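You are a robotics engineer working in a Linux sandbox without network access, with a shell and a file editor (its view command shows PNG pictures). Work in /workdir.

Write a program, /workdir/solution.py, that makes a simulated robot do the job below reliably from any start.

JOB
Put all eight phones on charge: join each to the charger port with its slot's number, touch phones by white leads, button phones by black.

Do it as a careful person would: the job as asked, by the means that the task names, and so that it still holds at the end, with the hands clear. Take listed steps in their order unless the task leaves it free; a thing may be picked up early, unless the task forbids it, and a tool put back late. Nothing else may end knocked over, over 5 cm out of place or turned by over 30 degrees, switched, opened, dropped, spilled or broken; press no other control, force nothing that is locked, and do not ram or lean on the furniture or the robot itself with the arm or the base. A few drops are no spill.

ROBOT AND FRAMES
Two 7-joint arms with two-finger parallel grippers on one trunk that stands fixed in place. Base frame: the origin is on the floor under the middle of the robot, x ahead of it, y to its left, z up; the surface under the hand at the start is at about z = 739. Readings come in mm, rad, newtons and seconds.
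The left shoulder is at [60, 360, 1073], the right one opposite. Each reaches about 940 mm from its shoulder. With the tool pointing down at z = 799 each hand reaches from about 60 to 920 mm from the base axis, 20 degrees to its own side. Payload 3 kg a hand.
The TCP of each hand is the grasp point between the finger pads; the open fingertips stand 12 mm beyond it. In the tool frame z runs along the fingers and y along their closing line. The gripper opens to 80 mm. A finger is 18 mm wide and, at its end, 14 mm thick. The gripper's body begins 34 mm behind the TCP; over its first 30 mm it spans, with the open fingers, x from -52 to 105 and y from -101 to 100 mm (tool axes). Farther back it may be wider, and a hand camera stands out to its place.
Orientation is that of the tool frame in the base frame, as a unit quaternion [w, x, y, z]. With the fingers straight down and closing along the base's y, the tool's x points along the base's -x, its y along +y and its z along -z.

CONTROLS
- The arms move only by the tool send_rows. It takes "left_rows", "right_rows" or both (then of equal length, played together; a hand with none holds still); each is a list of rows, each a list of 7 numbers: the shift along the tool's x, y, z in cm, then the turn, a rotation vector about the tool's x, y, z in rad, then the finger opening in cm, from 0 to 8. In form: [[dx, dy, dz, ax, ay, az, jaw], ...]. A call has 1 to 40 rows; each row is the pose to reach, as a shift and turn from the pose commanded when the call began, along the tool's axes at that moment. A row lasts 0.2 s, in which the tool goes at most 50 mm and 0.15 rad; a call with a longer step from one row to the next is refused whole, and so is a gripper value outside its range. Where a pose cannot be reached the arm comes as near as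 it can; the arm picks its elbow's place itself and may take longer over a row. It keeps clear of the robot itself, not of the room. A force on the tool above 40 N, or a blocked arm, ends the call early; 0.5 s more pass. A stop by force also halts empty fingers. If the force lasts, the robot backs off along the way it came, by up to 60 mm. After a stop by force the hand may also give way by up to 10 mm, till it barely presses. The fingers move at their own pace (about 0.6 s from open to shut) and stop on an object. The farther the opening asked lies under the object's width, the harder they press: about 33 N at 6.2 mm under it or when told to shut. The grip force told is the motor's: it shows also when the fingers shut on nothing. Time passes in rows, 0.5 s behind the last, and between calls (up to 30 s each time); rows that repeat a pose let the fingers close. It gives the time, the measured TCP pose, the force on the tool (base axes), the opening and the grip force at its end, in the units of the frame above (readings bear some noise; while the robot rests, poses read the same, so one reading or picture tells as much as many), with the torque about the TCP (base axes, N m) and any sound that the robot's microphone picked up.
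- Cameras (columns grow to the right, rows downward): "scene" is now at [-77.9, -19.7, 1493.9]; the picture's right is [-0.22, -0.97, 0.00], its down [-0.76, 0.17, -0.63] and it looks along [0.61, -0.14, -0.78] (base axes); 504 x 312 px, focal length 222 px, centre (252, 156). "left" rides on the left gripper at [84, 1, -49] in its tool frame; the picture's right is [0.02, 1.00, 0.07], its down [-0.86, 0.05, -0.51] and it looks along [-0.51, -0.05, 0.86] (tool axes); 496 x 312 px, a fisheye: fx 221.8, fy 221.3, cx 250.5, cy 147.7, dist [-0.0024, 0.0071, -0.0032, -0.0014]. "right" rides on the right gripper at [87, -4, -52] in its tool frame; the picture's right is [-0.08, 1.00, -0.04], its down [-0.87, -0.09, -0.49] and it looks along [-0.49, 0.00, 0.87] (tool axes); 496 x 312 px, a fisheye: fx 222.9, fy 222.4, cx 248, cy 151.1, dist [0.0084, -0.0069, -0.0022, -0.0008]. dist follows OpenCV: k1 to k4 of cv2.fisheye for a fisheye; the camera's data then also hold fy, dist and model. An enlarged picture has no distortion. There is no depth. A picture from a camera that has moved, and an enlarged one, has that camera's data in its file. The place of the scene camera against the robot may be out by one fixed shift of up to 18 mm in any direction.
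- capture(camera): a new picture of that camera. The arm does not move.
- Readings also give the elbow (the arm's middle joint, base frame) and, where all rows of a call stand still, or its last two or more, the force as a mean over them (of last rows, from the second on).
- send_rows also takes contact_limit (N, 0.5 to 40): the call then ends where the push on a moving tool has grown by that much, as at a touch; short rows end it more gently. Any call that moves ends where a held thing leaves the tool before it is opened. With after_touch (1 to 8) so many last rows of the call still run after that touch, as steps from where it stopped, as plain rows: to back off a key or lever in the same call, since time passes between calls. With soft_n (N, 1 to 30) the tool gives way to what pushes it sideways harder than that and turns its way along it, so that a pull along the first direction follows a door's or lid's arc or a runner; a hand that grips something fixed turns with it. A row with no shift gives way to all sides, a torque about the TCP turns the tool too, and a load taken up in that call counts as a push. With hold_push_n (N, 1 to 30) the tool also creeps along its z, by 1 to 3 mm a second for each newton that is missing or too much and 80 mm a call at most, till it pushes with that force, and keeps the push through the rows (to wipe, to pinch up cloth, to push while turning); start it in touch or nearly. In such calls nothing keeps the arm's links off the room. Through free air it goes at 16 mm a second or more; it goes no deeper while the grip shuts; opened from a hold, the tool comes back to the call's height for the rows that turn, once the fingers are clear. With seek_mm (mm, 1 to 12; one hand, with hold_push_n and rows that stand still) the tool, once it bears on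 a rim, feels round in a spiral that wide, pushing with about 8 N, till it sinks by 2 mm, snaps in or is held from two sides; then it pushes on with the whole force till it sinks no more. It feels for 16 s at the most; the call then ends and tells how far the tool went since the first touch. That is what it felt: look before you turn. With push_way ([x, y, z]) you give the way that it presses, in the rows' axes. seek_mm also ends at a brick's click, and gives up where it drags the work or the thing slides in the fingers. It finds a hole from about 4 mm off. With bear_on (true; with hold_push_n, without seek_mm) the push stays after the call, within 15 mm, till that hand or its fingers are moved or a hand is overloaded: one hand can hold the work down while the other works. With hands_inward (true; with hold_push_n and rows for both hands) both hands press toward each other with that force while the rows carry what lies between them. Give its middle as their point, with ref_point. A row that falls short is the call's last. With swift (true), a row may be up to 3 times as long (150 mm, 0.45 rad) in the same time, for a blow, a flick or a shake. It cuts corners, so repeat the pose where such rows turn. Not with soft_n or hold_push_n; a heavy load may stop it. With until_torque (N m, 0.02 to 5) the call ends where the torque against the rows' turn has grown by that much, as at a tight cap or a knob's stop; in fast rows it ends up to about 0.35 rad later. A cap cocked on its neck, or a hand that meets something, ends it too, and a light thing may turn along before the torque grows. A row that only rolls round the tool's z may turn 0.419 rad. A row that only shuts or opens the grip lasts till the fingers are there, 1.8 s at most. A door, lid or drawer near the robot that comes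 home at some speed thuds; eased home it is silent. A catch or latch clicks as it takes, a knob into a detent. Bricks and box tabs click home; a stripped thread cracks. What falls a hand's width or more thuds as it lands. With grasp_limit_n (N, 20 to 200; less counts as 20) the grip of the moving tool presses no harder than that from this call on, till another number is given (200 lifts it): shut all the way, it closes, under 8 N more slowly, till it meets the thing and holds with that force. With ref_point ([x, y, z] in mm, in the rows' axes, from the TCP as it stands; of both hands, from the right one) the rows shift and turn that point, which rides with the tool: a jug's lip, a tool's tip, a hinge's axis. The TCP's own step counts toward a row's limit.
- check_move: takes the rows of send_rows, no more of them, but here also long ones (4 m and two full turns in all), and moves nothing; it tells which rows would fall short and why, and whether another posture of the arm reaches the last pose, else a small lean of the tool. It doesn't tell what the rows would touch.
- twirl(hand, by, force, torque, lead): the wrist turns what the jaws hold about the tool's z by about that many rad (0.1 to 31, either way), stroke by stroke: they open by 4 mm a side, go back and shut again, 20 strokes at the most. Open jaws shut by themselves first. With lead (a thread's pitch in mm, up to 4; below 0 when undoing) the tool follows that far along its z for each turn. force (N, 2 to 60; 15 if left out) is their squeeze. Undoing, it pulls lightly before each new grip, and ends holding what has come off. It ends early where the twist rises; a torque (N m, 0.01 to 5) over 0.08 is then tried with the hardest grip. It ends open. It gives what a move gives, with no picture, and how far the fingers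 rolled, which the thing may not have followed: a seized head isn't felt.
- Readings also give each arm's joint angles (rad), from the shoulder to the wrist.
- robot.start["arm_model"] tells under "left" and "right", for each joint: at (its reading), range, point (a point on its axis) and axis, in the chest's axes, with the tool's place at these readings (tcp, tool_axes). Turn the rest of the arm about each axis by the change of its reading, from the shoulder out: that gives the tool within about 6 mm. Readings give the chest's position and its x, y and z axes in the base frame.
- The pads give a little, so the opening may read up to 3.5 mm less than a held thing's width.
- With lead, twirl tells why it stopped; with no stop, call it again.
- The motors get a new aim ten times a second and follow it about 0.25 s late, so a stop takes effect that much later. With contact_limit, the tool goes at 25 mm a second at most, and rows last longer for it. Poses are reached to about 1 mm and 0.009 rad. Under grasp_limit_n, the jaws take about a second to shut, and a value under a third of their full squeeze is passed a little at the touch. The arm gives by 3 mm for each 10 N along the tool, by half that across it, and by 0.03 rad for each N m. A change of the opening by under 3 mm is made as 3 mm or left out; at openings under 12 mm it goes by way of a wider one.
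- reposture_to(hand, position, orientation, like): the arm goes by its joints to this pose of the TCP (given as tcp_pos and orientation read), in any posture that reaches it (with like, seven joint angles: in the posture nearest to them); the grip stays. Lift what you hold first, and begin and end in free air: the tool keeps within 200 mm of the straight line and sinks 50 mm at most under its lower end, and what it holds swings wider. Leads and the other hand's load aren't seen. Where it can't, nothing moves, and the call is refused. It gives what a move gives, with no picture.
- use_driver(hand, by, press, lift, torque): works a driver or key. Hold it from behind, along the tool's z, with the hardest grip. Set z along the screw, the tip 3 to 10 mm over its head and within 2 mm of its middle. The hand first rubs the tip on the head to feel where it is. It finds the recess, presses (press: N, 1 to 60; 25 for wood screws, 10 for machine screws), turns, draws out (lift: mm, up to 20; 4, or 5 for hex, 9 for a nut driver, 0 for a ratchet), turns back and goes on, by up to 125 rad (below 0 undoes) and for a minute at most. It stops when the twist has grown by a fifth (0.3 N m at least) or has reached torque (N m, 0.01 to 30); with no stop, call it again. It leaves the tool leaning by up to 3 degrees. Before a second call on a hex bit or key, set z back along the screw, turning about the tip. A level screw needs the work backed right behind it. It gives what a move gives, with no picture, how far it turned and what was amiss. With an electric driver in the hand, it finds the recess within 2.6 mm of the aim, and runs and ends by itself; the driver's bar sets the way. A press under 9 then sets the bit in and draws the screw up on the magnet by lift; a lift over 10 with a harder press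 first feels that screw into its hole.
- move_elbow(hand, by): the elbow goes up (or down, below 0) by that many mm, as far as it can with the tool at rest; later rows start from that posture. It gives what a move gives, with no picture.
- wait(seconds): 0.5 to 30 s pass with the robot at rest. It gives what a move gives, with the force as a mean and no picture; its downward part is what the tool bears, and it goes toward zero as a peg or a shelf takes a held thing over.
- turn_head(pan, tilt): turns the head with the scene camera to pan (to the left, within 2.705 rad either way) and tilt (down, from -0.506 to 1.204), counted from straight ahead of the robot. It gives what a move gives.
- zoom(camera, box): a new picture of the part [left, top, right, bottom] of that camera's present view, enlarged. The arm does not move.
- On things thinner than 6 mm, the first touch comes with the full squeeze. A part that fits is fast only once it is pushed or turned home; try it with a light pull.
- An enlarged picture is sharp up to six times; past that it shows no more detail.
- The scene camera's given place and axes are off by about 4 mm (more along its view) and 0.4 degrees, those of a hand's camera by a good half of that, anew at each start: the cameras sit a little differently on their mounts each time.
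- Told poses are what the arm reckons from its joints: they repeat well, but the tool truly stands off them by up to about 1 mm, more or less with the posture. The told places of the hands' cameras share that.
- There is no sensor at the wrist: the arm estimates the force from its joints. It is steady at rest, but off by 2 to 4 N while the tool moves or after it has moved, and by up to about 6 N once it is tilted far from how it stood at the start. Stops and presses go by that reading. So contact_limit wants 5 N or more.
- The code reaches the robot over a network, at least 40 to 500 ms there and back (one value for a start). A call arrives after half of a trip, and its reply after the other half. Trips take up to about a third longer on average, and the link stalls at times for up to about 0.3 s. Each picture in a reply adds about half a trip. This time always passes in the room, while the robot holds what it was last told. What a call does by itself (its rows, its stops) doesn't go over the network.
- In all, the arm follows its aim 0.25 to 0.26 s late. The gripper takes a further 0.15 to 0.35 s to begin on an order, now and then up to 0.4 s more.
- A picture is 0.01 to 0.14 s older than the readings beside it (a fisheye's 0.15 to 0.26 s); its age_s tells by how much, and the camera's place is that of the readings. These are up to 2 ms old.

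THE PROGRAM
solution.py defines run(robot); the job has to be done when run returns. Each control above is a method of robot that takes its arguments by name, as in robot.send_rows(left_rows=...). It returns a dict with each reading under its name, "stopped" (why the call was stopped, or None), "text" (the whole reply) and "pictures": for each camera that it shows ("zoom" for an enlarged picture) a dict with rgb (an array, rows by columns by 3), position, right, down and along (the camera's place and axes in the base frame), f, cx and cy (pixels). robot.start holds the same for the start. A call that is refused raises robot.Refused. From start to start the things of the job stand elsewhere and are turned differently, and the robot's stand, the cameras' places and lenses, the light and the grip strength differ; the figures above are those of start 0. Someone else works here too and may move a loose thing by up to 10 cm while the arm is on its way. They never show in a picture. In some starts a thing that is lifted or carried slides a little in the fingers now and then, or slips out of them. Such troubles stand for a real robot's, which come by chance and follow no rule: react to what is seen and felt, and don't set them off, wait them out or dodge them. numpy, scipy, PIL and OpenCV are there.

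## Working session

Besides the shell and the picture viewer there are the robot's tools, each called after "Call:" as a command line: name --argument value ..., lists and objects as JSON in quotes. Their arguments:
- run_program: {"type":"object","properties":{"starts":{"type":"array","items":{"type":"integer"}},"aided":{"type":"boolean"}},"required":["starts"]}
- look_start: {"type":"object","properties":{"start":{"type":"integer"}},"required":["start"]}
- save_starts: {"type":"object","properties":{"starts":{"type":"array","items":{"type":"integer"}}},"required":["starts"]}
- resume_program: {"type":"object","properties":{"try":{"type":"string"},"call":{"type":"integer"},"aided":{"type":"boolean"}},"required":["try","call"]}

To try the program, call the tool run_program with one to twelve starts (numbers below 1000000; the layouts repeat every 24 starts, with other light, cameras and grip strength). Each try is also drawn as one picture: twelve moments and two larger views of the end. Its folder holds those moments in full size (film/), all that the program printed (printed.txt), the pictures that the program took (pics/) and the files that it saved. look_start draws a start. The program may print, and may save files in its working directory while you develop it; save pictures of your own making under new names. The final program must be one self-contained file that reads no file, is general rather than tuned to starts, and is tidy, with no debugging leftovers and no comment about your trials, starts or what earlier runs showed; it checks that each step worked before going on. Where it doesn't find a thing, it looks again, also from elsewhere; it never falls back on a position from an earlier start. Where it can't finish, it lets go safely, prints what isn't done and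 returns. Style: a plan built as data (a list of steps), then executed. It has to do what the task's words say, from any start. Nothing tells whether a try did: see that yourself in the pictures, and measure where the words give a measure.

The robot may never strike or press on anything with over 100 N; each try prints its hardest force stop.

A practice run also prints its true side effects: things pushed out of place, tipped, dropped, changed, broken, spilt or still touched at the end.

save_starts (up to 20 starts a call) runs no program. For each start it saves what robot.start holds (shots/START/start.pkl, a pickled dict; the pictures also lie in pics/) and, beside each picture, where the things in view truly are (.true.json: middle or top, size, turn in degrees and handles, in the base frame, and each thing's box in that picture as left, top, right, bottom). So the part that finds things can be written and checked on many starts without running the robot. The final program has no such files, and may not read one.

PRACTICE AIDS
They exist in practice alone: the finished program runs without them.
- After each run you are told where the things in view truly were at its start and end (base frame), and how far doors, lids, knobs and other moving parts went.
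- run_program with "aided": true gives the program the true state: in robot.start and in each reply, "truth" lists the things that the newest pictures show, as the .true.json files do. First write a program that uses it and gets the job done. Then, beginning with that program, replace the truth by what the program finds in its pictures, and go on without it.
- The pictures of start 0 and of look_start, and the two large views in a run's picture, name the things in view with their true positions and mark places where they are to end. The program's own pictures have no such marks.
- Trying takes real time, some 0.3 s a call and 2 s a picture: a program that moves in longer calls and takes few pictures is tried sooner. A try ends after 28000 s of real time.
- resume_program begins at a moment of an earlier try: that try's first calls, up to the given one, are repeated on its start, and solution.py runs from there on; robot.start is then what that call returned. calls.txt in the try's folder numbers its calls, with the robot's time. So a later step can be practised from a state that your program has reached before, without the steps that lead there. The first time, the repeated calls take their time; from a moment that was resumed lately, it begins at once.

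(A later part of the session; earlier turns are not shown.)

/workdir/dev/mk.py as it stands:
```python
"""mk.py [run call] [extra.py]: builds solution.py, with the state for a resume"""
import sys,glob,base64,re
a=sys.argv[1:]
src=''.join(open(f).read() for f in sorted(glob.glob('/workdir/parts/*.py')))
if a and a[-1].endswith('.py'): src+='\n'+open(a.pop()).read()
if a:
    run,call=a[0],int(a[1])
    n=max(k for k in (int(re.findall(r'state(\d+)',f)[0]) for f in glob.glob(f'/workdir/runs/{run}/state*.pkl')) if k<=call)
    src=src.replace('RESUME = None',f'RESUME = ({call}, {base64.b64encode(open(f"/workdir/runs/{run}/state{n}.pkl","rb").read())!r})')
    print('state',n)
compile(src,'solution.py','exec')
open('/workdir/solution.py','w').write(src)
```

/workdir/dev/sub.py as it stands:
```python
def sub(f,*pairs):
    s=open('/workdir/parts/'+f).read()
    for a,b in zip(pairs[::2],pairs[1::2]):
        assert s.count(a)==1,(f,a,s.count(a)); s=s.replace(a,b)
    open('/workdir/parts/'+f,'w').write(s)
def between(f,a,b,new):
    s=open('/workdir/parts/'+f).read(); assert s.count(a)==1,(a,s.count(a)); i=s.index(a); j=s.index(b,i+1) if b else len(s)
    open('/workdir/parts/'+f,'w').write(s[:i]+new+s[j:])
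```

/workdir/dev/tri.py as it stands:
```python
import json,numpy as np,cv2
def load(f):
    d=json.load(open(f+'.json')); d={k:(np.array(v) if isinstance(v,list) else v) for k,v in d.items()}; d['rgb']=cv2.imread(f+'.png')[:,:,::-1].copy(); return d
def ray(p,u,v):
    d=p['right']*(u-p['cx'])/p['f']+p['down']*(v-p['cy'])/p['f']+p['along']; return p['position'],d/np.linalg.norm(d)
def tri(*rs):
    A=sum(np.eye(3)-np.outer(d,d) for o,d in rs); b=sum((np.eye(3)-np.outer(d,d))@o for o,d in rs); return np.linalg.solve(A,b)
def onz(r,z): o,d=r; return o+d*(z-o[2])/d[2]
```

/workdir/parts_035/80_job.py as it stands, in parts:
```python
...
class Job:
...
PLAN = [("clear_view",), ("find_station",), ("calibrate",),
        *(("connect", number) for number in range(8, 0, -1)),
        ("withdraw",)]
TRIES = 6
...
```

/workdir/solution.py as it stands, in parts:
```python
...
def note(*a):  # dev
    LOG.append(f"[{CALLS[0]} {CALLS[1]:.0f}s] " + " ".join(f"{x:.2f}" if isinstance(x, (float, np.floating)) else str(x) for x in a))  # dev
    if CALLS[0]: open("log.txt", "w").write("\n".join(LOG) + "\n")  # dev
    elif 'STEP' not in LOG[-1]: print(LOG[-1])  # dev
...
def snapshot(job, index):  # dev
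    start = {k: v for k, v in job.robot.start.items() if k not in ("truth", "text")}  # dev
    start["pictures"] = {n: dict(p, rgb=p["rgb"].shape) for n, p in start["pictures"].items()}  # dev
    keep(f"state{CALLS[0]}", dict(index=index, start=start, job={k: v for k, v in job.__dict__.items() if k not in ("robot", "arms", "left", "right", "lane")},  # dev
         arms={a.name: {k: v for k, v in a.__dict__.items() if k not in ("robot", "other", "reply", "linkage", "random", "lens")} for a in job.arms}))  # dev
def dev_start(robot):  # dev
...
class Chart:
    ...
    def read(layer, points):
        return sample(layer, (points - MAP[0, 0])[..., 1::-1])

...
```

```bash
cd /workdir && cat parts/80_job.py
```

```text
# ---------------------------------------------------------------- the ways of a lead

HANGING = 435.0   # a lead held this high hangs clear of the bench
LANE_END = 400.0


def spots(xs, ys):
    return list(grid(xs, ys, [0]).reshape(-1, 3))


def lifted_clear(hold):
    """Where the hand goes to lift a lead off the bench, away from the rack."""
    x, y, _ = hold.centre
    return vec(np.clip(x, -70, 180), y if x < -40 else np.sign(y) * max(abs(y), 270), HANGING - min(hold.behind, 160))


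def hanging_over(spot):
    return spot + vec(-40, 35, HANGING), attitude(-2.3, 0)


def to_port(arm, port, far_end):
    """The way to set the hanging lead's end down by a spot and lay the lead toward the port.

    The hand comes down as far in front as it can, so that all other cords stay behind it.
    """
    for ahead in (55, 42, 30, 18):
        ending = way_in(port, CHARGER_PLUG, [(-18 - 0.4 * ahead, 30, 95), (-ahead, 12, 25), (-18, 3, 14)])
        if np.sum(arm.strains(arm.postures(ending), in_steps(ending, 40, 0.25)) < 0.6) > 3:
            break
    if ahead < 55: note("AHEAD", ahead)  # dev
    hang = hanging_over(far_end)
    middle = vec(-70, (hang[0][1] + 2 * ending[0][0][1]) / 3, 200), attitude(-2.5, 0)
    return Way([], [hang, hang, raised(hang, -95), middle], ending)


def to_socket(socket, kind, start):
    ending = way_in(socket, kind, [(-25, 0, 60), (-5, 0, 15)])
    middle = vec(-20, (start[1] + socket[1]) / 2, ending[0][0][2])
    return Way([], [(middle, attitude(np.pi, -0.2))], ending)


def laying_out(hold, side, spot):
    """Ways to lift a lead clear and lay it along the bench, with its plug on a spot and its cord toward one side."""
    high = lifted_clear(hold)
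    if hold.behind > SHORT_END:
        yaw, hang, last = hold.plug.yaw, spot + vec(0, 15 * side, high[2]), spot + 140 * side * EY
    else:
        yaw, last = hold.yaw, spot + side * min(hold.behind, 60) * EY
        hang = vec(np.clip(spot[0], -90, 0), side * (min(side * spot[1] + 280, LANE_END) - 70), high[2])
    corner = vec(-70, high[1], high[2]) if side * hang[1] < 200 else (high + hang) / 2
    behind_rack = [raised(hold.pose(), 220)] * int(hold.centre[0] > 150 and abs(hold.centre[1]) < 270)
    least = wrapped(-side * np.pi / 2 - yaw)
    for turned in (least, least - np.copysign(2 * np.pi, least))[:1 + (abs(least) > 2)]:
        aloft = [(place, hold.tool(share * turned, 0)) for place, share in zip((high, corner, hang), (0, 0.5, 1))]
        end = hold.pose(last, turned)
        yield Way(hold.opening, [*behind_rack, *aloft, aloft[-1], raised(aloft[-1], -75)], [raised(end, 60), end])


def shifting(hold, spot, yaw):
    """The way to lay a plugged lead's free end on a spot."""
    end = hold.pose(spot - hold.behind * heading(yaw), wrapped(yaw - hold.yaw))
    return Way(hold.opening, [], [shifted(end, 70 * EZ - 70 * heading(yaw)), end])


def along_bench(hold, places, height):
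    path = [raised(hold.pose(place), height) for place in (hold.centre, *places)]
    return Way(hold.opening, [], [*hold.opening, *path], lifts=False)


def dragging(hold):
    """Ways to draw a lead over the bench, from the wall into the open."""
    for y in np.sign(hold.centre[1]) * vec(400, 370):
        places = [vec(x, y, 0) for x in (min(hold.centre[0], 235), 150 - 0.7 * hold.behind)]
        yield along_bench(hold, places, 1.5 if hold.jaw else 0)


def sliding(hold, chart):
    """Ways to slide a lead out from under others, to where the bench is clearest."""
    cord, others = chart.cord(hold.plug), cv2.GaussianBlur(chart.others(hold.plug), (0, 0), 10)
    weights = 1 + 2 * (np.abs(4 * np.arange(len(cord)) - FOLD) < 50)

    def cost(shift):
        there = cord + shift
        astray = ((there[:, 0] > AT_WALL) | (there[:, 0] < -150) | (np.abs(there[:, 1]) > 430)
                  | (gap(there[:, None], 0, [*CHARGER, RACK]) < 10))
        return weights @ (10 * chart.read(others, there) + astray) + np.linalg.norm(shift) / 20

    shifts = [length * heading(angle) for length in (70, 120) for angle in np.arange(12) * np.pi / 6]
    return [along_bench(hold, [hold.centre + shift], 10) for shift in sorted(shifts, key=cost)]


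# ---------------------------------------------------------------- the job

class Job:
    def __init__(self, robot):
        self.robot = robot
        self.arms = self.left, self.right = Arm(robot, "left"), Arm(robot, "right")
        self.left.other, self.right.other = self.right, self.left
        self.random = np.random.default_rng(0)
        self.sockets = SOCKETS
        self.in_port = {}      # port number: the spot to which its lead's end was laid
        self.in_phone = set()
        self.lane = None       # the latest chart of the left side
        self.tried = []        # the spots and holds used for the present lead
        self.laid = None       # where a plug was last laid, on top of all others
        self.other_ends = []   # where the other leads' phone plugs lay when the present lead was taken

    def clear_view(self):
        for arm in self.arms:
            if not arm.swing(PARKED):
                raise Setback(f"the {arm.name} arm can't be parked")

    def find_station(self):
        find_station(self.robot, self.arms)
        self.dev_shots()  # dev

    def calibrate(self):
        self.sockets = calibrate(self.arms)

    def dev_shots(self):  # dev
        v = View(self.robot.start["pictures"]["scene"], self.left.frame)  # dev
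        for p in ((0, 0, 45), (128, 88, 160), (128, -88, 160)): c = v.pixels(vec(*p)).round().astype(int); self.robot.zoom(camera="scene", box=np.r_[c - (42, 26), c + (42, 26)].tolist())  # dev

    @property
    def obstacles(self):
        """What is in the way of a hand at the bench, with the plugs that stand in the charger."""
        return FIXTURES + [box(PORTS[n] - (12, 10, 0), PORTS[n] + (12, 10, 60)) for n in self.in_port]

    def meeting_place(self, least, most, height):
        """A place in front of the charger, as near to the robot's middle as y may be."""
        origin, axes = self.left.frame
        middle = (vec(origin[0] - 120, -30, 0) - origin) @ axes
        return vec(-120, np.clip(middle[1], least, most), height)

    def wear(self, spot, reach=60):
        """How often places near this one have been tried in vain."""
        return sum(max(0, 1 - np.linalg.norm((spot - earlier)[:2]) / reach) for earlier in self.tried)

    def charts(self, colour, stands):
        """Charts from one stand after another, each given with its side of the bench."""
        return filter(None, (survey(self.arms, side, stand, colour) for side, stand in stands))

    def reach_for(self, arms, holds, ways):
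        """Bring an arm above the first hold from which it can go one of its ways."""
        for hold in holds:
            able = [arm for arm in sorted(arms, key=lambda arm: -arm.side * hold.centre[1])
                    if len(arm.postures(hold.opening))]
            for arm, way, *plans in best_plans((arm, way) for way in islice(ways(hold), 4) for arm in able):
                arm.other.park()
                chain = arm.set_out(way, *plans)
                if chain:
                    self.tried.append(hold.centre)
                    note("reach", arm.name, hold.plug.colour, hold.plug.kind.width, hold.centre, np.degrees(hold.yaw), "hold", hold.behind, hold.skew, hold.lift, "to", way.ending[-1][0])  # dev
                    return arm, hold, way, chain
        return None, None, None, None

    def crossings(self, chart, plug):
        """Where other leads may lie on a loose one; none count once it has been moved four times."""
        if self.laid is not None:
            nearest = min(chart.chargers + chart.ends, key=lambda other: np.linalg.norm(other.place - self.laid))
            if np.linalg.norm(plug.place - self.laid) < min(120, 50 + np.linalg.norm(nearest.place - self.laid)):
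                return []
        found = chart.crossings(plug) if len(self.tried) < 8 else []  # dev
        if len(found): note("CROSSED", plug.place, found[0], found[-1])  # dev
        return chart.crossings(plug) if len(self.tried) < 8 else []

    def move_lead(self, chart, crossings, laying):
        """Take the lead of one of the plugs, each given with its crossings, and lay it elsewhere; returns where."""
        def snags(hold):
            return hold.snags(crossings[hold.plug])

        def ways(hold):
            if hold.behind > BODY and hold.centre[0] > AT_WALL:
                return dragging(hold)
            return sliding(hold, chart) if snags(hold) and len(self.tried) < 3 else laying(hold)

        rated = [(drawback + snags(hold) * (250 + 1.5 * abs(hold.behind - FOLD))
                  + 150 * self.wear(hold.centre, 30) + self.random.uniform(0, 15), hold)
                 for plug in crossings for drawback, hold in any_holds(chart, plug, self.obstacles)]
        holds = [hold for _, hold in sorted(rated, key=lambda pair: pair[0])]
        arm, hold, way, chain = self.reach_for(self.arms, holds[:20] + holds[20:100:4], ways)
        if not arm:
            note("NOROOM", len(holds))  # dev
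            return None
        note("move_lead", arm.name, hold.plug.colour, hold.plug.kind.width, "drag" * (not way.lifts), "rake" * (not hold.jaw))  # dev
        on_top = way.lifts and not snags(hold)
        rise = take_hold(arm, hold)
        if way.lifts:
            carry(arm, [hold.opening[0], *chain])
            lay_down(arm, raised(way.ending[-1], rise + 2))
        else:
            arm.follow([raised(pose, rise) for pose in way.ending[2:]], pace=12)
            release(arm)
        place = nested(way.ending[-1], relative(hold.plug.pose, hold.pose()))[0] * (1, 1, 0)
        self.laid = place if on_top else None
        self.tried.append(way.ending[-1][0])
        return place

    def pass_and_plug_in(self, chart, plug, place, mouth, way_on):
        """Take a plug as it lies, pass it to the right hand and seat it; False if it can't be taken so."""
        def start(hold):
            return lifted_clear(hold) if plug.kind is CHARGER_PLUG else hold.opening[0][0]

        def ways(hold):
            held = held_pose(plug, hold.pose(), plug.on_edge * np.pi / 2)
            return (way for way, _ in offers(hold, held, start(hold), place))

        arm, hold, _, _ = self.reach_for([self.left], front_holds(chart, plug, self.obstacles), ways)
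        if arm:
            meeting = hold_out(self.left, hold, start(hold), place)
            plug_in(self.right, plug.kind, take_over(self.right, plug.kind, meeting, way_on), way_on.ending, mouth)
        return bool(arm)

    def end_spots(self, number, chart, plug, farthest):
        """Spots for the free end of the lead with this plug, up to so far beside a port, the best first."""
        port = PORTS[number]

        def cost(spot):
            nearer = farthest - (spot - port)[1]
            confusion = sum(np.linalg.norm(spot - other) < 55 for other in self.other_ends)
            crowding = chart.littered(spot, np.pi / 2, (-40, 50), (0.5, 45), plug)
            return nearer / 150 + abs(spot[0] + 88 + nearer / 5) / 70 + confusion + crowding / 400 + self.wear(spot)

        ys = port[1] + np.arange(farthest, 69, -26)
        return sorted(spots([-115, -100, -88], ys) + spots([-60], ys[ys > 210]), key=cost)

    def loose_plugs(self, colour):
        """Charts with plugs of loose leads, charger plugs if any show. The left side is cleared first."""
        def hopeful(plugs):
            return sorted((plug for plug in plugs if self.wear(plug.place, 20) < 2), key=lambda plug: plug.place[0])

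        stands = [OVER_SIDE if colour == "white" and not self.tried else OVER_LANE, OVER_BACK, OVER_SIDE]
        for chart in self.charts(colour, [(side, stand) for stand in stands for side in (1, -1)]):
            self.lane = chart if chart.side > 0 else self.lane
            if hopeful(chart.ends) and not hopeful(chart.chargers):
                others = self.charts(colour, [(chart.side, OVER_BACK)])
                chart = next((other for other in others if hopeful(other.chargers)), chart)
            for plugs in filter(None, (hopeful(chart.chargers), hopeful(chart.ends))):
                yield chart, plugs

    def lay_ready(self, chart, crossings):
        """Move one of the leads to where the left hand can take its plug; False if no hand has room."""
        first = next(iter(crossings))
        side = 1 if first.place[1] > -60 else -1

        def cost(spot):
            hands = [(spot + vec(0, -15, 12), attitude(np.pi / 2 + spring, 0)) for spring in (-0.6, 0, 0.6)]
            cramped = sum(hand_gap(hand, self.obstacles) < 20 for hand in hands)
            return (cramped / 2 + abs(spot[1] - 190) / 400 + abs(spot[0] + 80) / 100 + self.wear(spot)
                    + (self.lane or chart).littered(spot, np.pi / 2, (-35, 36), (0.5, 40), first) / 300)

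        best = sorted(spots([-115, -85], [30, 90, 150, 210]) + spots([-50, 0][:1 + side], [215]), key=cost)[:3]
        return self.move_lead(
            chart, crossings, lambda hold: (way for spot in best for way in laying_out(hold, side, spot))) is not None

    def leave_port(self, number):
        """Withdraw the right hand the way it came, so that a cord that it takes along falls on the bench."""
        self.left.park()
        self.right.travel(self.right.postures([hanging_over(self.in_port[number])]))

    def take_to_port(self, number, chart, plug):
        """Plug a loose lead into a port; False if its plug can't be taken as it lies."""
        port, own_end = PORTS[number], chart.partner(plug)
        self.other_ends = [end.place for end in chart.ends if end is not own_end]
        far_end = self.end_spots(number, chart, plug, 200)[0]
        note("far end", far_end)  # dev
        way_on = to_port(self.right, port, far_end)
        if self.pass_and_plug_in(chart, plug, self.meeting_place(20, 200, HANGING), port, way_on):
            self.in_port[number], self.tried, self.laid = far_end, [], None
            self.leave_port(number)
        return number in self.in_port

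    def plug_charger(self, number):
        for _ in range(5):
            for chart, plugs in self.loose_plugs(COLOURS[number]):
                crossings = {plug: self.crossings(chart, plug) for plug in plugs}
                ready = [plug for plug in plugs if plug.kind is CHARGER_PLUG and chart.side > 0
                         and self.wear(plug.place, 10) <= 1 and min(crossings[plug], default=CORD) > FOLD + 35]
                if any(self.take_to_port(number, chart, plug) for plug in ready):
                    return
                if self.lay_ready(chart, crossings):
                    break
            else:
                break
        raise Setback(f"no {COLOURS[number]} lead could be laid ready")

    def free_end(self, number):
        """A chart with the phone plug of the lead in that port, if it shows."""
        port, expected = PORTS[number], self.in_port[number]
        for chart in self.charts(COLOURS[number], [(1, OVER_LANE), (1, OVER_SIDE), (-1, OVER_LANE)]):
            taken = [chart.partner(plug) for plug in chart.chargers]
            taken += [end for end in chart.ends for place in self.other_ends if np.linalg.norm(end.place - place) < 8]
            merits = {end: end.likeness + 0.1 * unit(end.place - port) @ heading(end.yaw)
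                      - np.linalg.norm(end.place - expected) / 4000
                      for end in chart.ends if end not in taken and np.linalg.norm(end.place - port) < CORD + 30}
            if merits and len(chart.ends) > len(chart.chargers) - (chart.side > 0):
                return chart, max(merits, key=merits.get)
        return None, None

    def plug_phone(self, number):
        port, socket = PORTS[number], self.sockets[number]
        place = self.meeting_place(port[1] - 100, port[1] + 170, 230)
        for _ in range(4):
            chart, plug = self.free_end(number)
            if not plug or self.wear(plug.place, 20) > 2.5:
                break
            note("free end", plug.place, np.degrees(plug.yaw), "off", plug.place - self.in_port[number])  # dev
            if (self.wear(plug.place, 10) <= 1
                    and self.pass_and_plug_in(chart, plug, place, socket, to_socket(socket, plug.kind, place))):
                return self.in_phone.add(number)
            best = self.end_spots(number, chart, plug, 278)[:3]
            laid = self.move_lead(chart, {plug: []},
                                  lambda hold: (shifting(hold, spot, bearing(spot - port)) for spot in best))
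            if laid is None:
                break
            self.in_port[number] = laid
            if "pop" in self.left.heard + self.right.heard:
                raise Setback("the lead was pulled out of its port")
        pull_out(self.right, port)
        raise Setback("the lead's free end could not be taken")

    def connect(self, number):
        try:
            if number not in self.in_port:
                self.plug_charger(number)
                snapshot(self, self.index)  # dev
            self.plug_phone(number)
            self.tried, self.laid = [], None
            self.robot.zoom(camera="scene", box=[170, 80, 334, 200])  # dev
        except Setback as setback:
            note("SETBACK", setback)  # dev
            self.free_hands(number)
            if "pop" in self.left.heard + self.right.heard:
                self.in_port.pop(number, None)
            self.left.heard = self.right.heard = ""
            raise

    def way_down(self, arm, number):
        """Places by which a lead that is given up comes clear of the others and down to the bench."""
        if "pop" in self.left.heard + self.right.heard:
            self.in_port.pop(number, None)
        if number in self.in_port:
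            return [PORTS[number] + (-50, 0, 320), PORTS[number] + (-75, 150, 240), self.in_port[number]]
        hang = vec(-85, 120 + 210 * arm.side, HANGING)
        return [hang, hang - 100 * EZ, vec(-85, 120, 0)]

    def free_hands(self, number):
        """Lay down what a hand still holds."""
        for arm in self.arms:
            for _ in range(2):
                if arm.jaw == 0 and arm.opening > 0.4 and arm.position[2] > 40:
                    with suppress(Setback):
                        put_down(arm, self.way_down(arm, number))
            if arm.jaw == 0 or arm.position[2] < 100:
                release(arm)

    def withdraw(self):
        for arm in self.arms:
            arm.park()
        self.dev_shots()  # dev
        self.robot.zoom(camera="scene", box=[190, 90, 314, 190])  # dev


PLAN = [("clear_view",), ("find_station",), ("calibrate",),
        *(("connect", number) for number in range(8, 0, -1)),
        ("withdraw",)]
TRIES = 6


def run(robot):  # dev
    try: run_(robot)  # dev
    except Exception: import traceback; note("CRASH"); print(traceback.format_exc()[-700:])  # dev
def run_(robot):
    robot, job, first = dev_start(robot)  # dev
    for job.index, (name, *arguments) in list(enumerate(PLAN))[first:]:
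        for attempt in range(TRIES):
            note("STEP", name, *arguments)  # dev
            snapshot(job, job.index)  # dev
            try:
                getattr(job, name)(*arguments)
                break
            except Setback as setback:
                note("setback", setback)  # dev
        else:
            print("Not done:", name, *arguments)
            if name != "connect":
                return job.withdraw()
```

```bash
cd /workdir && ls runs/031_start48 runs/031_start48/pics 2>/dev/null | head -20; ls runs/033_start60 | head; ls runs/026_start38 | head; du -sh runs; df -h . | tail -1; python -m pyflakes --version; nproc; cat dev/x_rel.py; cat dev/lib.py dev/ch.py dev/fv.py dev/mont.py
```

```text
runs/031_start48:
3.0G	runs
/dev/vda        252G  4.5G   77G   6% /
2
def run(robot):
    robot, job, first = dev_start(robot)
    L, R = job.arms
    R.jaw = 0
    f = R.follow
    def g(*a, **k):
        r = f(*a, **k); R.look(R.position + 10 * R.tool[:, 2], 110); note(R.position, R.force, R.opening)
        return r
    R.follow = g
    release(R)
    R.glide(R.position + 80 * EZ)
import glob,sys,json,os,time,pickle
for _f in sorted(glob.glob('/workdir/parts/*.py')): exec(compile(open(_f).read(),_f,'exec'))
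sys.path.insert(0,'/workdir/dev')
from tri import load
from mont import mont
np.set_printoptions(precision=2,suppress=True,linewidth=170)
def save(img,name='a'): cv2.imwrite(f'/workdir/pics/{name}.png',np.clip(img,0,255).astype(np.uint8)[:,:,::-1])
def tile(ims,cols):
    H=max(i.shape[0] for i in ims);W=max(i.shape[1] for i in ims);rows=-(-len(ims)//cols)
    o=np.zeros((rows*(H+2),cols*(W+2),3),np.float32)
    for k,i in enumerate(ims): o[k//cols*(H+2):k//cols*(H+2)+i.shape[0],k%cols*(W+2):k%cols*(W+2)+i.shape[1]]=i
    return o
def picof(run,call):
    calls=[l.split() for l in open(f'{run}/calls.txt')]
    z=[int(c[0]) for c in calls if len(c)>3 and c[3]=='zoom']
    files=sorted(glob.glob(f'{run}/pics/*_zoom.png'),key=lambda f:int(os.path.basename(f).split('_')[0]))
    z=z[len(z)-len(files):]
    return load(files[z.index(call)][:-4])
def px(p,s=1): return (int(round((519-p[1])*s)),int(round((329-p[0])*s)))
def draw(chart,plugs=(),lines=(),layer=None):
    im=np.ascontiguousarray(np.clip((chart.image if layer is None else np.dstack([layer]*3))[::-1,::-1],0,255).astype(np.uint8))
    for l in lines:
        for p in l: cv2.circle(im,px(p),1,(0,255,255),-1)
    for p in plugs:
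        c=(255,0,0) if p.kind is CHARGER_PLUG else (0,255,0)
        cv2.line(im,px(p.at(-24)),px(p.at(0)),c,1);cv2.circle(im,px(p.at(p.kind.pin)),2,c,-1)
        cv2.putText(im,f'{p.likeness:.2f}',px(p.place+vec(12,20,0)),0,.4,c,1)
    return im
def charts(s,r='012'):
    run=f'runs/{r}_start{s}';d=pickle.load(open(run+'/frames.pkl','rb'))
    return {n:Chart([View(picof(run,k),d[n][0],d[n][1]) for k in d[n][2]]) for n in d}
KINDS={16:CHARGER_PLUG,12:PHONE_PLUGS['white'],10:PHONE_PLUGS['black'],9.5:PHONE_PLUGS['black'],12.4:PHONE_PLUGS['white']}
def asview(d):
    v=View.__new__(View); v.__dict__.update(d); v.blurred={}; v.keen=d.get("keen",False); return v
def overlay(v,edges,s=1,col=(0,255,0)):
    im=cv2.resize(np.ascontiguousarray(v.picture['rgb']),None,fx=s,fy=s,interpolation=cv2.INTER_CUBIC)
    for a,b in (v.pixels(edges)+.5)*s-.5: cv2.line(im,tuple(int(x*16) for x in a),tuple(int(x*16) for x in b),col,1,cv2.LINE_AA,4)
    return im
def fits(run):
    for f in sorted(glob.glob(run+'/fit*.pkl'),key=lambda f:int(f.split('fit')[-1][:-4])):
        d,w,pose=pickle.load(open(f,'rb'))[:3]; yield asview(d),KINDS[w],pose
class Mock:
    class Refused(Exception): pass
    def __init__(s,n):
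        s.start=pickle.load(open(f'/workdir/shots/{n}/start.pkl','rb')); s.state=dict(s.start); s.n=0
        s.link={h:Linkage(s.start['arm_model'][h],vec(*s.start['chest position']),BASE) for h in ('left','right')}
    def put(s,h,q):
        p,T=[a[0] for a in s.link[h].forward(np.array(q)[None])[:2]]
        s.state=dict(s.state,**{h+'_joint angles':list(q),h+'_tcp_pos':p,h+'_orientation':np.roll(Rotation.from_matrix(T).as_quat(),1)},stopped=None,text=''); s.n+=1; return s.state
    def reposture_to(s,hand,position,orientation,like): return s.put(hand,like)
    def send_rows(s,**k):
        h='left' if 'left_rows' in k else 'right'; q=np.array(s.state[h+'_joint angles'])[None]; p,T=[a[0] for a in s.link[h].forward(q)[:2]]; ok=True
        for r in np.array(k[h+'_rows']): q,g=s.link[h].inverse(q,p+T@r[:3]*10,T@turn(r[3:6]),5); ok&=g[0]
        r=s.put(h,q[0]); r['text']='' if ok else 'out of reach'; return r
def mock(n):
    r=Mock(n); L,R=Arm(r,'left'),Arm(r,'right'); L.other,R.other=R,L
    d=pickle.load(open(f'/workdir/runs/012_start{n}/frames.pkl','rb'))
    for a in (L,R): a.set_frame(d[a.name][0]); a.swing(PARKED)
    return L,R
def trace(run):
    out=[];f=open(f'/workdir/runs/{run}/trace.pkl','rb')
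    while True:
        try: out.append(pickle.load(f))
        except EOFError: return out
def state(run,call):
    import re
    n=max(k for k in (int(re.findall(r'state(\d+)',f)[0]) for f in glob.glob(f'/workdir/runs/{run}/state*.pkl')) if k<=call)
    return pickle.load(open(f'/workdir/runs/{run}/state{n}.pkl','rb'))
def mock_at(run,call):
    st=state(run,call); r=Mock.__new__(Mock); r.start=st['start']
    for p in r.start['pictures'].values(): p['rgb']=np.zeros(p['rgb'],np.uint8)
    r.n=0; r.link={h:Linkage(r.start['arm_model'][h],vec(*r.start['chest position']),BASE) for h in ('left','right')}
    r.state=[t[3] for t in trace(run) if t[0]<=call and 'left_tcp_pos' in t[3]][-1]
    job=Job(r); job.__dict__.update(st['job'])
    for a in job.arms: a.__dict__.update(st['arms'][a.name]); a.reply=r.state; a.set_frame(a.frame)
    return job
Mock.check_move=lambda s,**k: {'text':'all'}
KINDS[12.5]=PHONE_PLUGS['white']
def plug_over(v,kind,pose,s=1):
    e=plug_edges(kind,((v.place-pose[0])@pose[1])[None])[0]@pose[1].T+pose[0]; return overlay(v,e,s)
def oldfits(run):
    for f in sorted(glob.glob(f'/workdir/runs/{run}/fit*.pkl'),key=lambda f:int(f.split('fit')[-1][:-4])):
        d,w,found,pose,lim=pickle.load(open(f,'rb')); yield asview(d),KINDS[w],found,pose,lim
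import re
def pk(run,name,call):
    n=max(k for k in (int(re.findall(name+r'(\d+)',f)[0]) for f in glob.glob(f'/workdir/runs/{run}/{name}*.pkl')) if k<=call)
    return n,[asview(t) if isinstance(t,dict) else t for t in pickle.load(open(f'/workdir/runs/{run}/{name}{n}.pkl','rb'))]
def crop(im,v,point,r,size=240,s=1,g=0.7):
    c=(v.pixels(point)+.5)*s-.5; k=size/(2*r*v.scale(point)*s)
    return 255*(cv2.warpAffine(im,np.array([[k,0,size/2-k*c[0]],[0,k,size/2-k*c[1]]]),(size,size),flags=cv2.INTER_LINEAR)/255.)**g
def label(im,t):
    im=np.ascontiguousarray(im.clip(0,255).astype(np.uint8)); cv2.putText(im,t,(3,13),0,.45,(255,255,0),1); return im
def plug_over(v,kind,pose,s=1,whole=True):
    e=plug_edges(kind,((v.place-pose[0])@pose[1])[None],whole)[0]@pose[1].T+pose[0]; return overlay(v,e,s)
_Z={}
def zoomat(run,call):
    if run not in _Z:
        z=[t[0] for t in trace(run) if t[1]=='zoom']
        files=sorted(glob.glob(f'/workdir/runs/{run}/pics/*_zoom.png'),key=lambda f:int(os.path.basename(f).split('_')[0]))
        _Z[run]=dict(zip(z,files)),{t[0]:t[2]['camera'] for t in trace(run) if t[1]=='zoom'}
    p=load(_Z[run][0][call][:-4]); p['call']=call; a=state(run,call)['arms'][_Z[run][1][call]]
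    return View(p,a['frame'],a['mount_error'])
def chartat(run,call): return Chart([zoomat(run,c) for c in range(call-4,call+1)])
"""ch.py RUN COLS SCALE start:call ...: the latest charts up to these calls"""
import sys,glob,cv2,numpy as np
run,cols,sc=sys.argv[1],int(sys.argv[2]),float(sys.argv[3]); ims=[]
for a in sys.argv[4:]:
    s,cs=a.split(':')
    for c in cs.split(','):
        f=[f for f in sorted(glob.glob(f'/workdir/runs/{run}_start{s}/chart*.png'),key=lambda f:f[-8:]) if int(f[-8:-4])<=int(c)][-1]
        im=cv2.imread(f); left=f[-9]!='R'
        im=im[10:540,50:600] if left else im[10:540,440:990]
        im=cv2.resize((255*(im/255.)**0.7).astype(np.uint8),None,fx=sc,fy=sc,interpolation=cv2.INTER_AREA); cv2.putText(im,f'{s}:{int(f[-8:-4])}',(4,14),0,.5,(0,255,255),1); ims.append(im)
H,W=ims[0].shape[:2]; o=np.zeros((-(-len(ims)//cols)*(H+2),cols*(W+2),3),np.uint8)
for k,i in enumerate(ims): o[k//cols*(H+2):k//cols*(H+2)+H,k%cols*(W+2):k%cols*(W+2)+W]=i
cv2.imwrite('/workdir/pics/a.png',o)
"""fv.py RUN COLS SIZE start:call,call ... [raw|refit]: fit pictures with overlays"""
exec(open('/workdir/dev/lib.py').read())
run,cols,size=sys.argv[1],int(sys.argv[2]),int(sys.argv[3]); ims=[]; mode=sys.argv.pop() if ':' not in sys.argv[-1] else ''
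for a in sys.argv[4:]:
    s,cs=a.split(':')
    for c in cs.split(','):
        n,d=pk(f'{run}_start{s}','fit',int(c)); *views,w,found,pose,lim=d; k=KINDS[w]; front=views[1:]*int(pose[1][2,0]<-0.9)
        if mode=='refit':
            if front: lim[4]=0.03*lim[0]; lim[3]=lim[3] or 0.8*(w==9.5)
            found=fit_plug(views,k,pose,lim,front)[0]
        for v in views:
            mid=found[0]-3*found[1][:,0]; sc=max(1,size/(2*27*v.scale(mid)))
            im=cv2.resize(v.picture['rgb'],None,fx=sc,fy=sc,interpolation=cv2.INTER_CUBIC) if mode=='raw' else plug_over(v,k,found,sc,v not in front)
            ims.append(label(crop(im,v,mid,27,size,sc),f'{s}:{n}'))
save(tile(ims,cols))
import sys,cv2,numpy as np
def mont(files,out,cols=3,size=660,label=True):
    ims=[]
    for f in files:
        im=cv2.imread(f) if isinstance(f,str) else f
        s=size/max(im.shape[:2]); im=cv2.resize(im,None,fx=s,fy=s,interpolation=cv2.INTER_CUBIC if s>1 else cv2.INTER_AREA)
        if label and isinstance(f,str): cv2.putText(im,f.split('/')[-1][:-4],(4,16),0,.55,(0,255,255),1)
        ims.append(im)
    H=max(i.shape[0] for i in ims);W=max(i.shape[1] for i in ims)
    rows=(len(ims)+cols-1)//cols
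    o=np.zeros((rows*H,cols*W,3),np.uint8)
    for k,i in enumerate(ims): o[k//cols*H:k//cols*H+i.shape[0],k%cols*W:k%cols*W+i.shape[1]]=i
    cv2.imwrite(out,o)
if __name__=='__main__':
    mont(sys.argv[3:],'/workdir/pics/a.png',int(sys.argv[1]),int(sys.argv[2]))
python3.13: No module named pyflakes
```

```bash
cd /workdir && for d in runs/02[3-9]* runs/03*; do echo -n "$(basename $d):$(ls $d | wc -l) "; done; echo; ls runs | head -70 | tr '\n' ' '; ls shots | wc -l; ls -la parts dev | head -60
```

```text
023_start0:0 023_start10:1 023_start11:0 023_start12:0 023_start13:0 023_start2:0 023_start4:0 023_start5:0 023_start6:0 023_start7:0 023_start8:0 023_start9:0 025_start14:0 025_start15:0 025_start16:0 025_start17:0 025_start18:0 025_start19:0 025_start2:0 025_start20:0 025_start21:0 025_start22:0 025_start23:0 025_start8:0 026_start26:0 026_start32:0 026_start38:0 026_start39:0 026_start40:0 026_start41:0 026_start42:0 026_start43:0 026_start44:0 026_start45:0 026_start46:0 026_start47:0 027_start38:0 028_start38:0 029_start42:0 030_start42:0 031_start48:0 031_start49:0 031_start51:0 031_start52:0 031_start53:0 031_start54:0 031_start55:0 031_start57:0 031_start58:0 031_start59:0 031_start60:0 031_start61:0 032_start60:0 033_start60:0 034_start60:5 
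003_start0 004_start0 005_start0 006_start0 007_start0 008_start0 010_start2 010_start3 011_start0 012_start1 012_start10 012_start11 012_start12 012_start2 012_start3 012_start4 012_start5 012_start6 012_start7 012_start8 012_start9 013_start1 013_start3 013_start9 014_start1 014_start3 014_start9 015_start3 016_start1 016_start3 016_start9 017_start0 017_start1 017_start10 017_start11 017_start2 017_start3 017_start4 017_start5 017_start6 017_start7 017_start8 017_start9 018_start3 018_start9 019_start0 019_start1 019_start10 019_start11 019_start12 019_start13 019_start2 019_start4 019_start5 019_start6 019_start7 019_start8 020_start3 021_start1 021_start3 022_start1 022_start3 022_start6 022_start7 023_start0 023_start10 023_start11 023_start12 023_start13 023_start2 24
dev:
total 132
drwxr-xr-x  2 agent agent  4096 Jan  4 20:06 .
drwxr-xr-x 18 agent agent  4096 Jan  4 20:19 ..
-rw-r--r--  1 agent agent  3384 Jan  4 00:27 base.py
-rw-r--r--  1 agent agent  1294 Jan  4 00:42 bkin.py
-rw-r--r--  1 agent agent   888 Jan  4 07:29 ch.py
-rw-r--r--  1 agent agent   942 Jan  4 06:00 fv.py
-rw-r--r--  1 agent agent  1633 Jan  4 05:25 ins.py
-rw-r--r--  1 agent agent  1888 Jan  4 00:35 kin.py
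-rwxr-xr-x  1 agent agent   133 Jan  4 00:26 last.sh
-rw-r--r--  1 agent agent   545 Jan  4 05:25 lg.py
-rw-r--r--  1 agent agent  6403 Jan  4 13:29 lib.py
-rw-r--r--  1 agent agent   658 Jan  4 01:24 mk.py
-rw-r--r--  1 agent agent   776 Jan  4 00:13 mont.py
-rw-r--r--  1 agent agent   666 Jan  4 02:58 plan.py
-rw-r--r--  1 agent agent 15227 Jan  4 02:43 plugs.pkl
-rw-r--r--  1 agent agent  1156 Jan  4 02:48 reach.py
-rw-r--r--  1 agent agent  1287 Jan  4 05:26 sh.py
-rw-r--r--  1 agent agent  1098 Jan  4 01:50 show.py
-rw-r--r--  1 agent agent   415 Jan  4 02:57 sub.py
-rw-r--r--  1 agent agent  1624 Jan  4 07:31 sum.py
-rw-r--r--  1 agent agent   614 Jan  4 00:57 t_collect.py
-rw-r--r--  1 agent agent  1387 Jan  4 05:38 t_gap.py
-rw-r--r--  1 agent agent  1556 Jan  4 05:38 t_meet.py
-rw-r--r--  1 agent agent  3062 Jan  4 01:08 t_one.py
-rw-r--r--  1 agent agent  1454 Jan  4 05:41 t_way.py
-rw-r--r--  1 agent agent   525 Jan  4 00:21 tri.py
-rw-r--r--  1 agent agent  2155 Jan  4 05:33 x_close.py
-rw-r--r--  1 agent agent   317 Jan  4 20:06 x_rel.py
-rw-r--r--  1 agent agent    39 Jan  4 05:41 x_two.py

parts:
total 128
drwxr-xr-x  2 agent agent  4096 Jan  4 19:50 .
drwxr-xr-x 18 agent agent  4096 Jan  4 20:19 ..
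-rw-r--r--  1 agent agent  3940 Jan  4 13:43 10_head.py
-rw-r--r--  1 agent agent  2922 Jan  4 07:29 15_dev.py
-rw-r--r--  1 agent agent  2631 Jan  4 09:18 20_model.py
-rw-r--r--  1 agent agent  4731 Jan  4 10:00 30_kin.py
-rw-r--r--  1 agent agent  6908 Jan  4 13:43 40_view.py
-rw-r--r--  1 agent agent 17242 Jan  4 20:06 50_arm.py
-rw-r--r--  1 agent agent  4837 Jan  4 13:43 60_station.py
-rw-r--r--  1 agent agent 11534 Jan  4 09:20 65_chart.py
-rw-r--r--  1 agent agent 29670 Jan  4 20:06 70_handle.py
-rw-r--r--  1 agent agent 19500 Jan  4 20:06 80_job.py
```

```bash
cd /workdir && cat > /tmp/e.py <<'EOF'
exec(open('/workdir/dev/sub.py').read())
between('80_job.py','def run(robot):  # dev',None,'''def carry_out(job, name, arguments):
    """Try a step a few times; returns what kept it from working, if anything did."""
    trouble = None
    for _ in range(TRIES):
        note("STEP", name, *arguments)  # dev
        snapshot(job, job.index)  # dev
        try:
            getattr(job, name)(*arguments)
            return None
        except (Setback, job.robot.Refused) as setback:
            note("setback", setback)  # dev
            trouble = setback
    return trouble


def run(robot):
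    job, prepared = Job(robot), True
    robot, job, first = dev_start(robot)  # dev
    for name, *arguments in PLAN:
        job.index = PLAN.index((name, *arguments))  # dev
        if job.index < first: continue  # dev
        trouble = carry_out(job, name, arguments) if prepared or name == "withdraw" else "an earlier step failed"
        if trouble:
            print("Not done:", name, *arguments, f"({trouble})")
            prepared &= name == "connect"
def run(robot, run=run):  # dev
    try: run(robot)  # dev
    except Exception: import traceback; note("CRASH"); print(traceback.format_exc()[-700:])  # dev
''')
sub('80_job.py','''        except Setback as setback:
            note("SETBACK", setback)  # dev
''','''        except (Setback, self.robot.Refused):
            import sys; note("SETBACK", sys.exc_info()[1])  # dev
''')
EOF
python /tmp/e.py
cat > dev/final.py <<'EOF'
"""final.py [out]: the program without its development lines"""
import sys,glob,re
src=''.join(l for f in sorted(glob.glob('/workdir/parts/*.py')) for l in open(f) if not l.rstrip().endswith('# dev'))
src=re.sub(r'\n{4,}','\n\n\n',src).rstrip()+'\n'
compile(src,'solution.py','exec')
open(sys.argv[1] if sys.argv[1:] else '/workdir/solution.py','w').write(src)
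EOF
cat > dev/chk.py <<'EOF'
"""chk.py FILE: undefined and unused names"""
import sys,dis,builtins,types,re,ast
src=open(sys.argv[1]).read(); code=compile(src,'s','exec'); g={'__name__':'__main__'}; exec(code,g)
def walk(c):
    yield c
    for k in c.co_consts:
        if isinstance(k,types.CodeType): yield from walk(k)
for c in walk(code):
    ins=list(dis.get_instructions(c))
    for i in ins:
        if i.opname=='LOAD_GLOBAL' and i.argval not in g and not hasattr(builtins,i.argval): print('undefined',i.argval,'in',c.co_name)
tree=ast.parse(src)
loads={n.id for n in ast.walk(tree) if isinstance(n,ast.Name) and isinstance(n.ctx,ast.Load)}|{n.attr for n in ast.walk(tree) if isinstance(n,ast.Attribute) and isinstance(n.ctx,ast.Load)}
for n in ast.walk(tree):
    if isinstance(n,(ast.FunctionDef,ast.ClassDef)) and n.name not in loads and f'"{n.name}"' not in src and not n.name.startswith('__') and n.name!='run': print('unused',n.name)
    if isinstance(n,ast.Attribute) and isinstance(n.ctx,ast.Store) and n.attr not in loads: print('unused attr',n.attr)
    if isinstance(n,ast.FunctionDef):
        l={m.id for m in ast.walk(n) if isinstance(m,ast.Name) and isinstance(m.ctx,ast.Load)}
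        for v in {m.id for m in ast.walk(n) if isinstance(m,ast.Name) and isinstance(m.ctx,ast.Store)}|{a.arg for a in n.args.args}:
            if v not in l and v not in('_','self'): print('unused local',v,'in',n.name)
for k in g:
    if k not in loads and not k.startswith('__') and k!='run': print('unused global',k)
print(len(src.splitlines()),'lines; longest',max(map(len,src.splitlines())))
EOF
python dev/final.py /tmp/final.py && python dev/chk.py /tmp/final.py; python dev/mk.py; python dev/chk.py solution.py | grep undefined; awk 'length>120{print FILENAME": "FNR": "length}' /tmp/final.py
```

```text
2001 lines; longest 122
/tmp/final.py: 1458: 121
/tmp/final.py: 1485: 122
```

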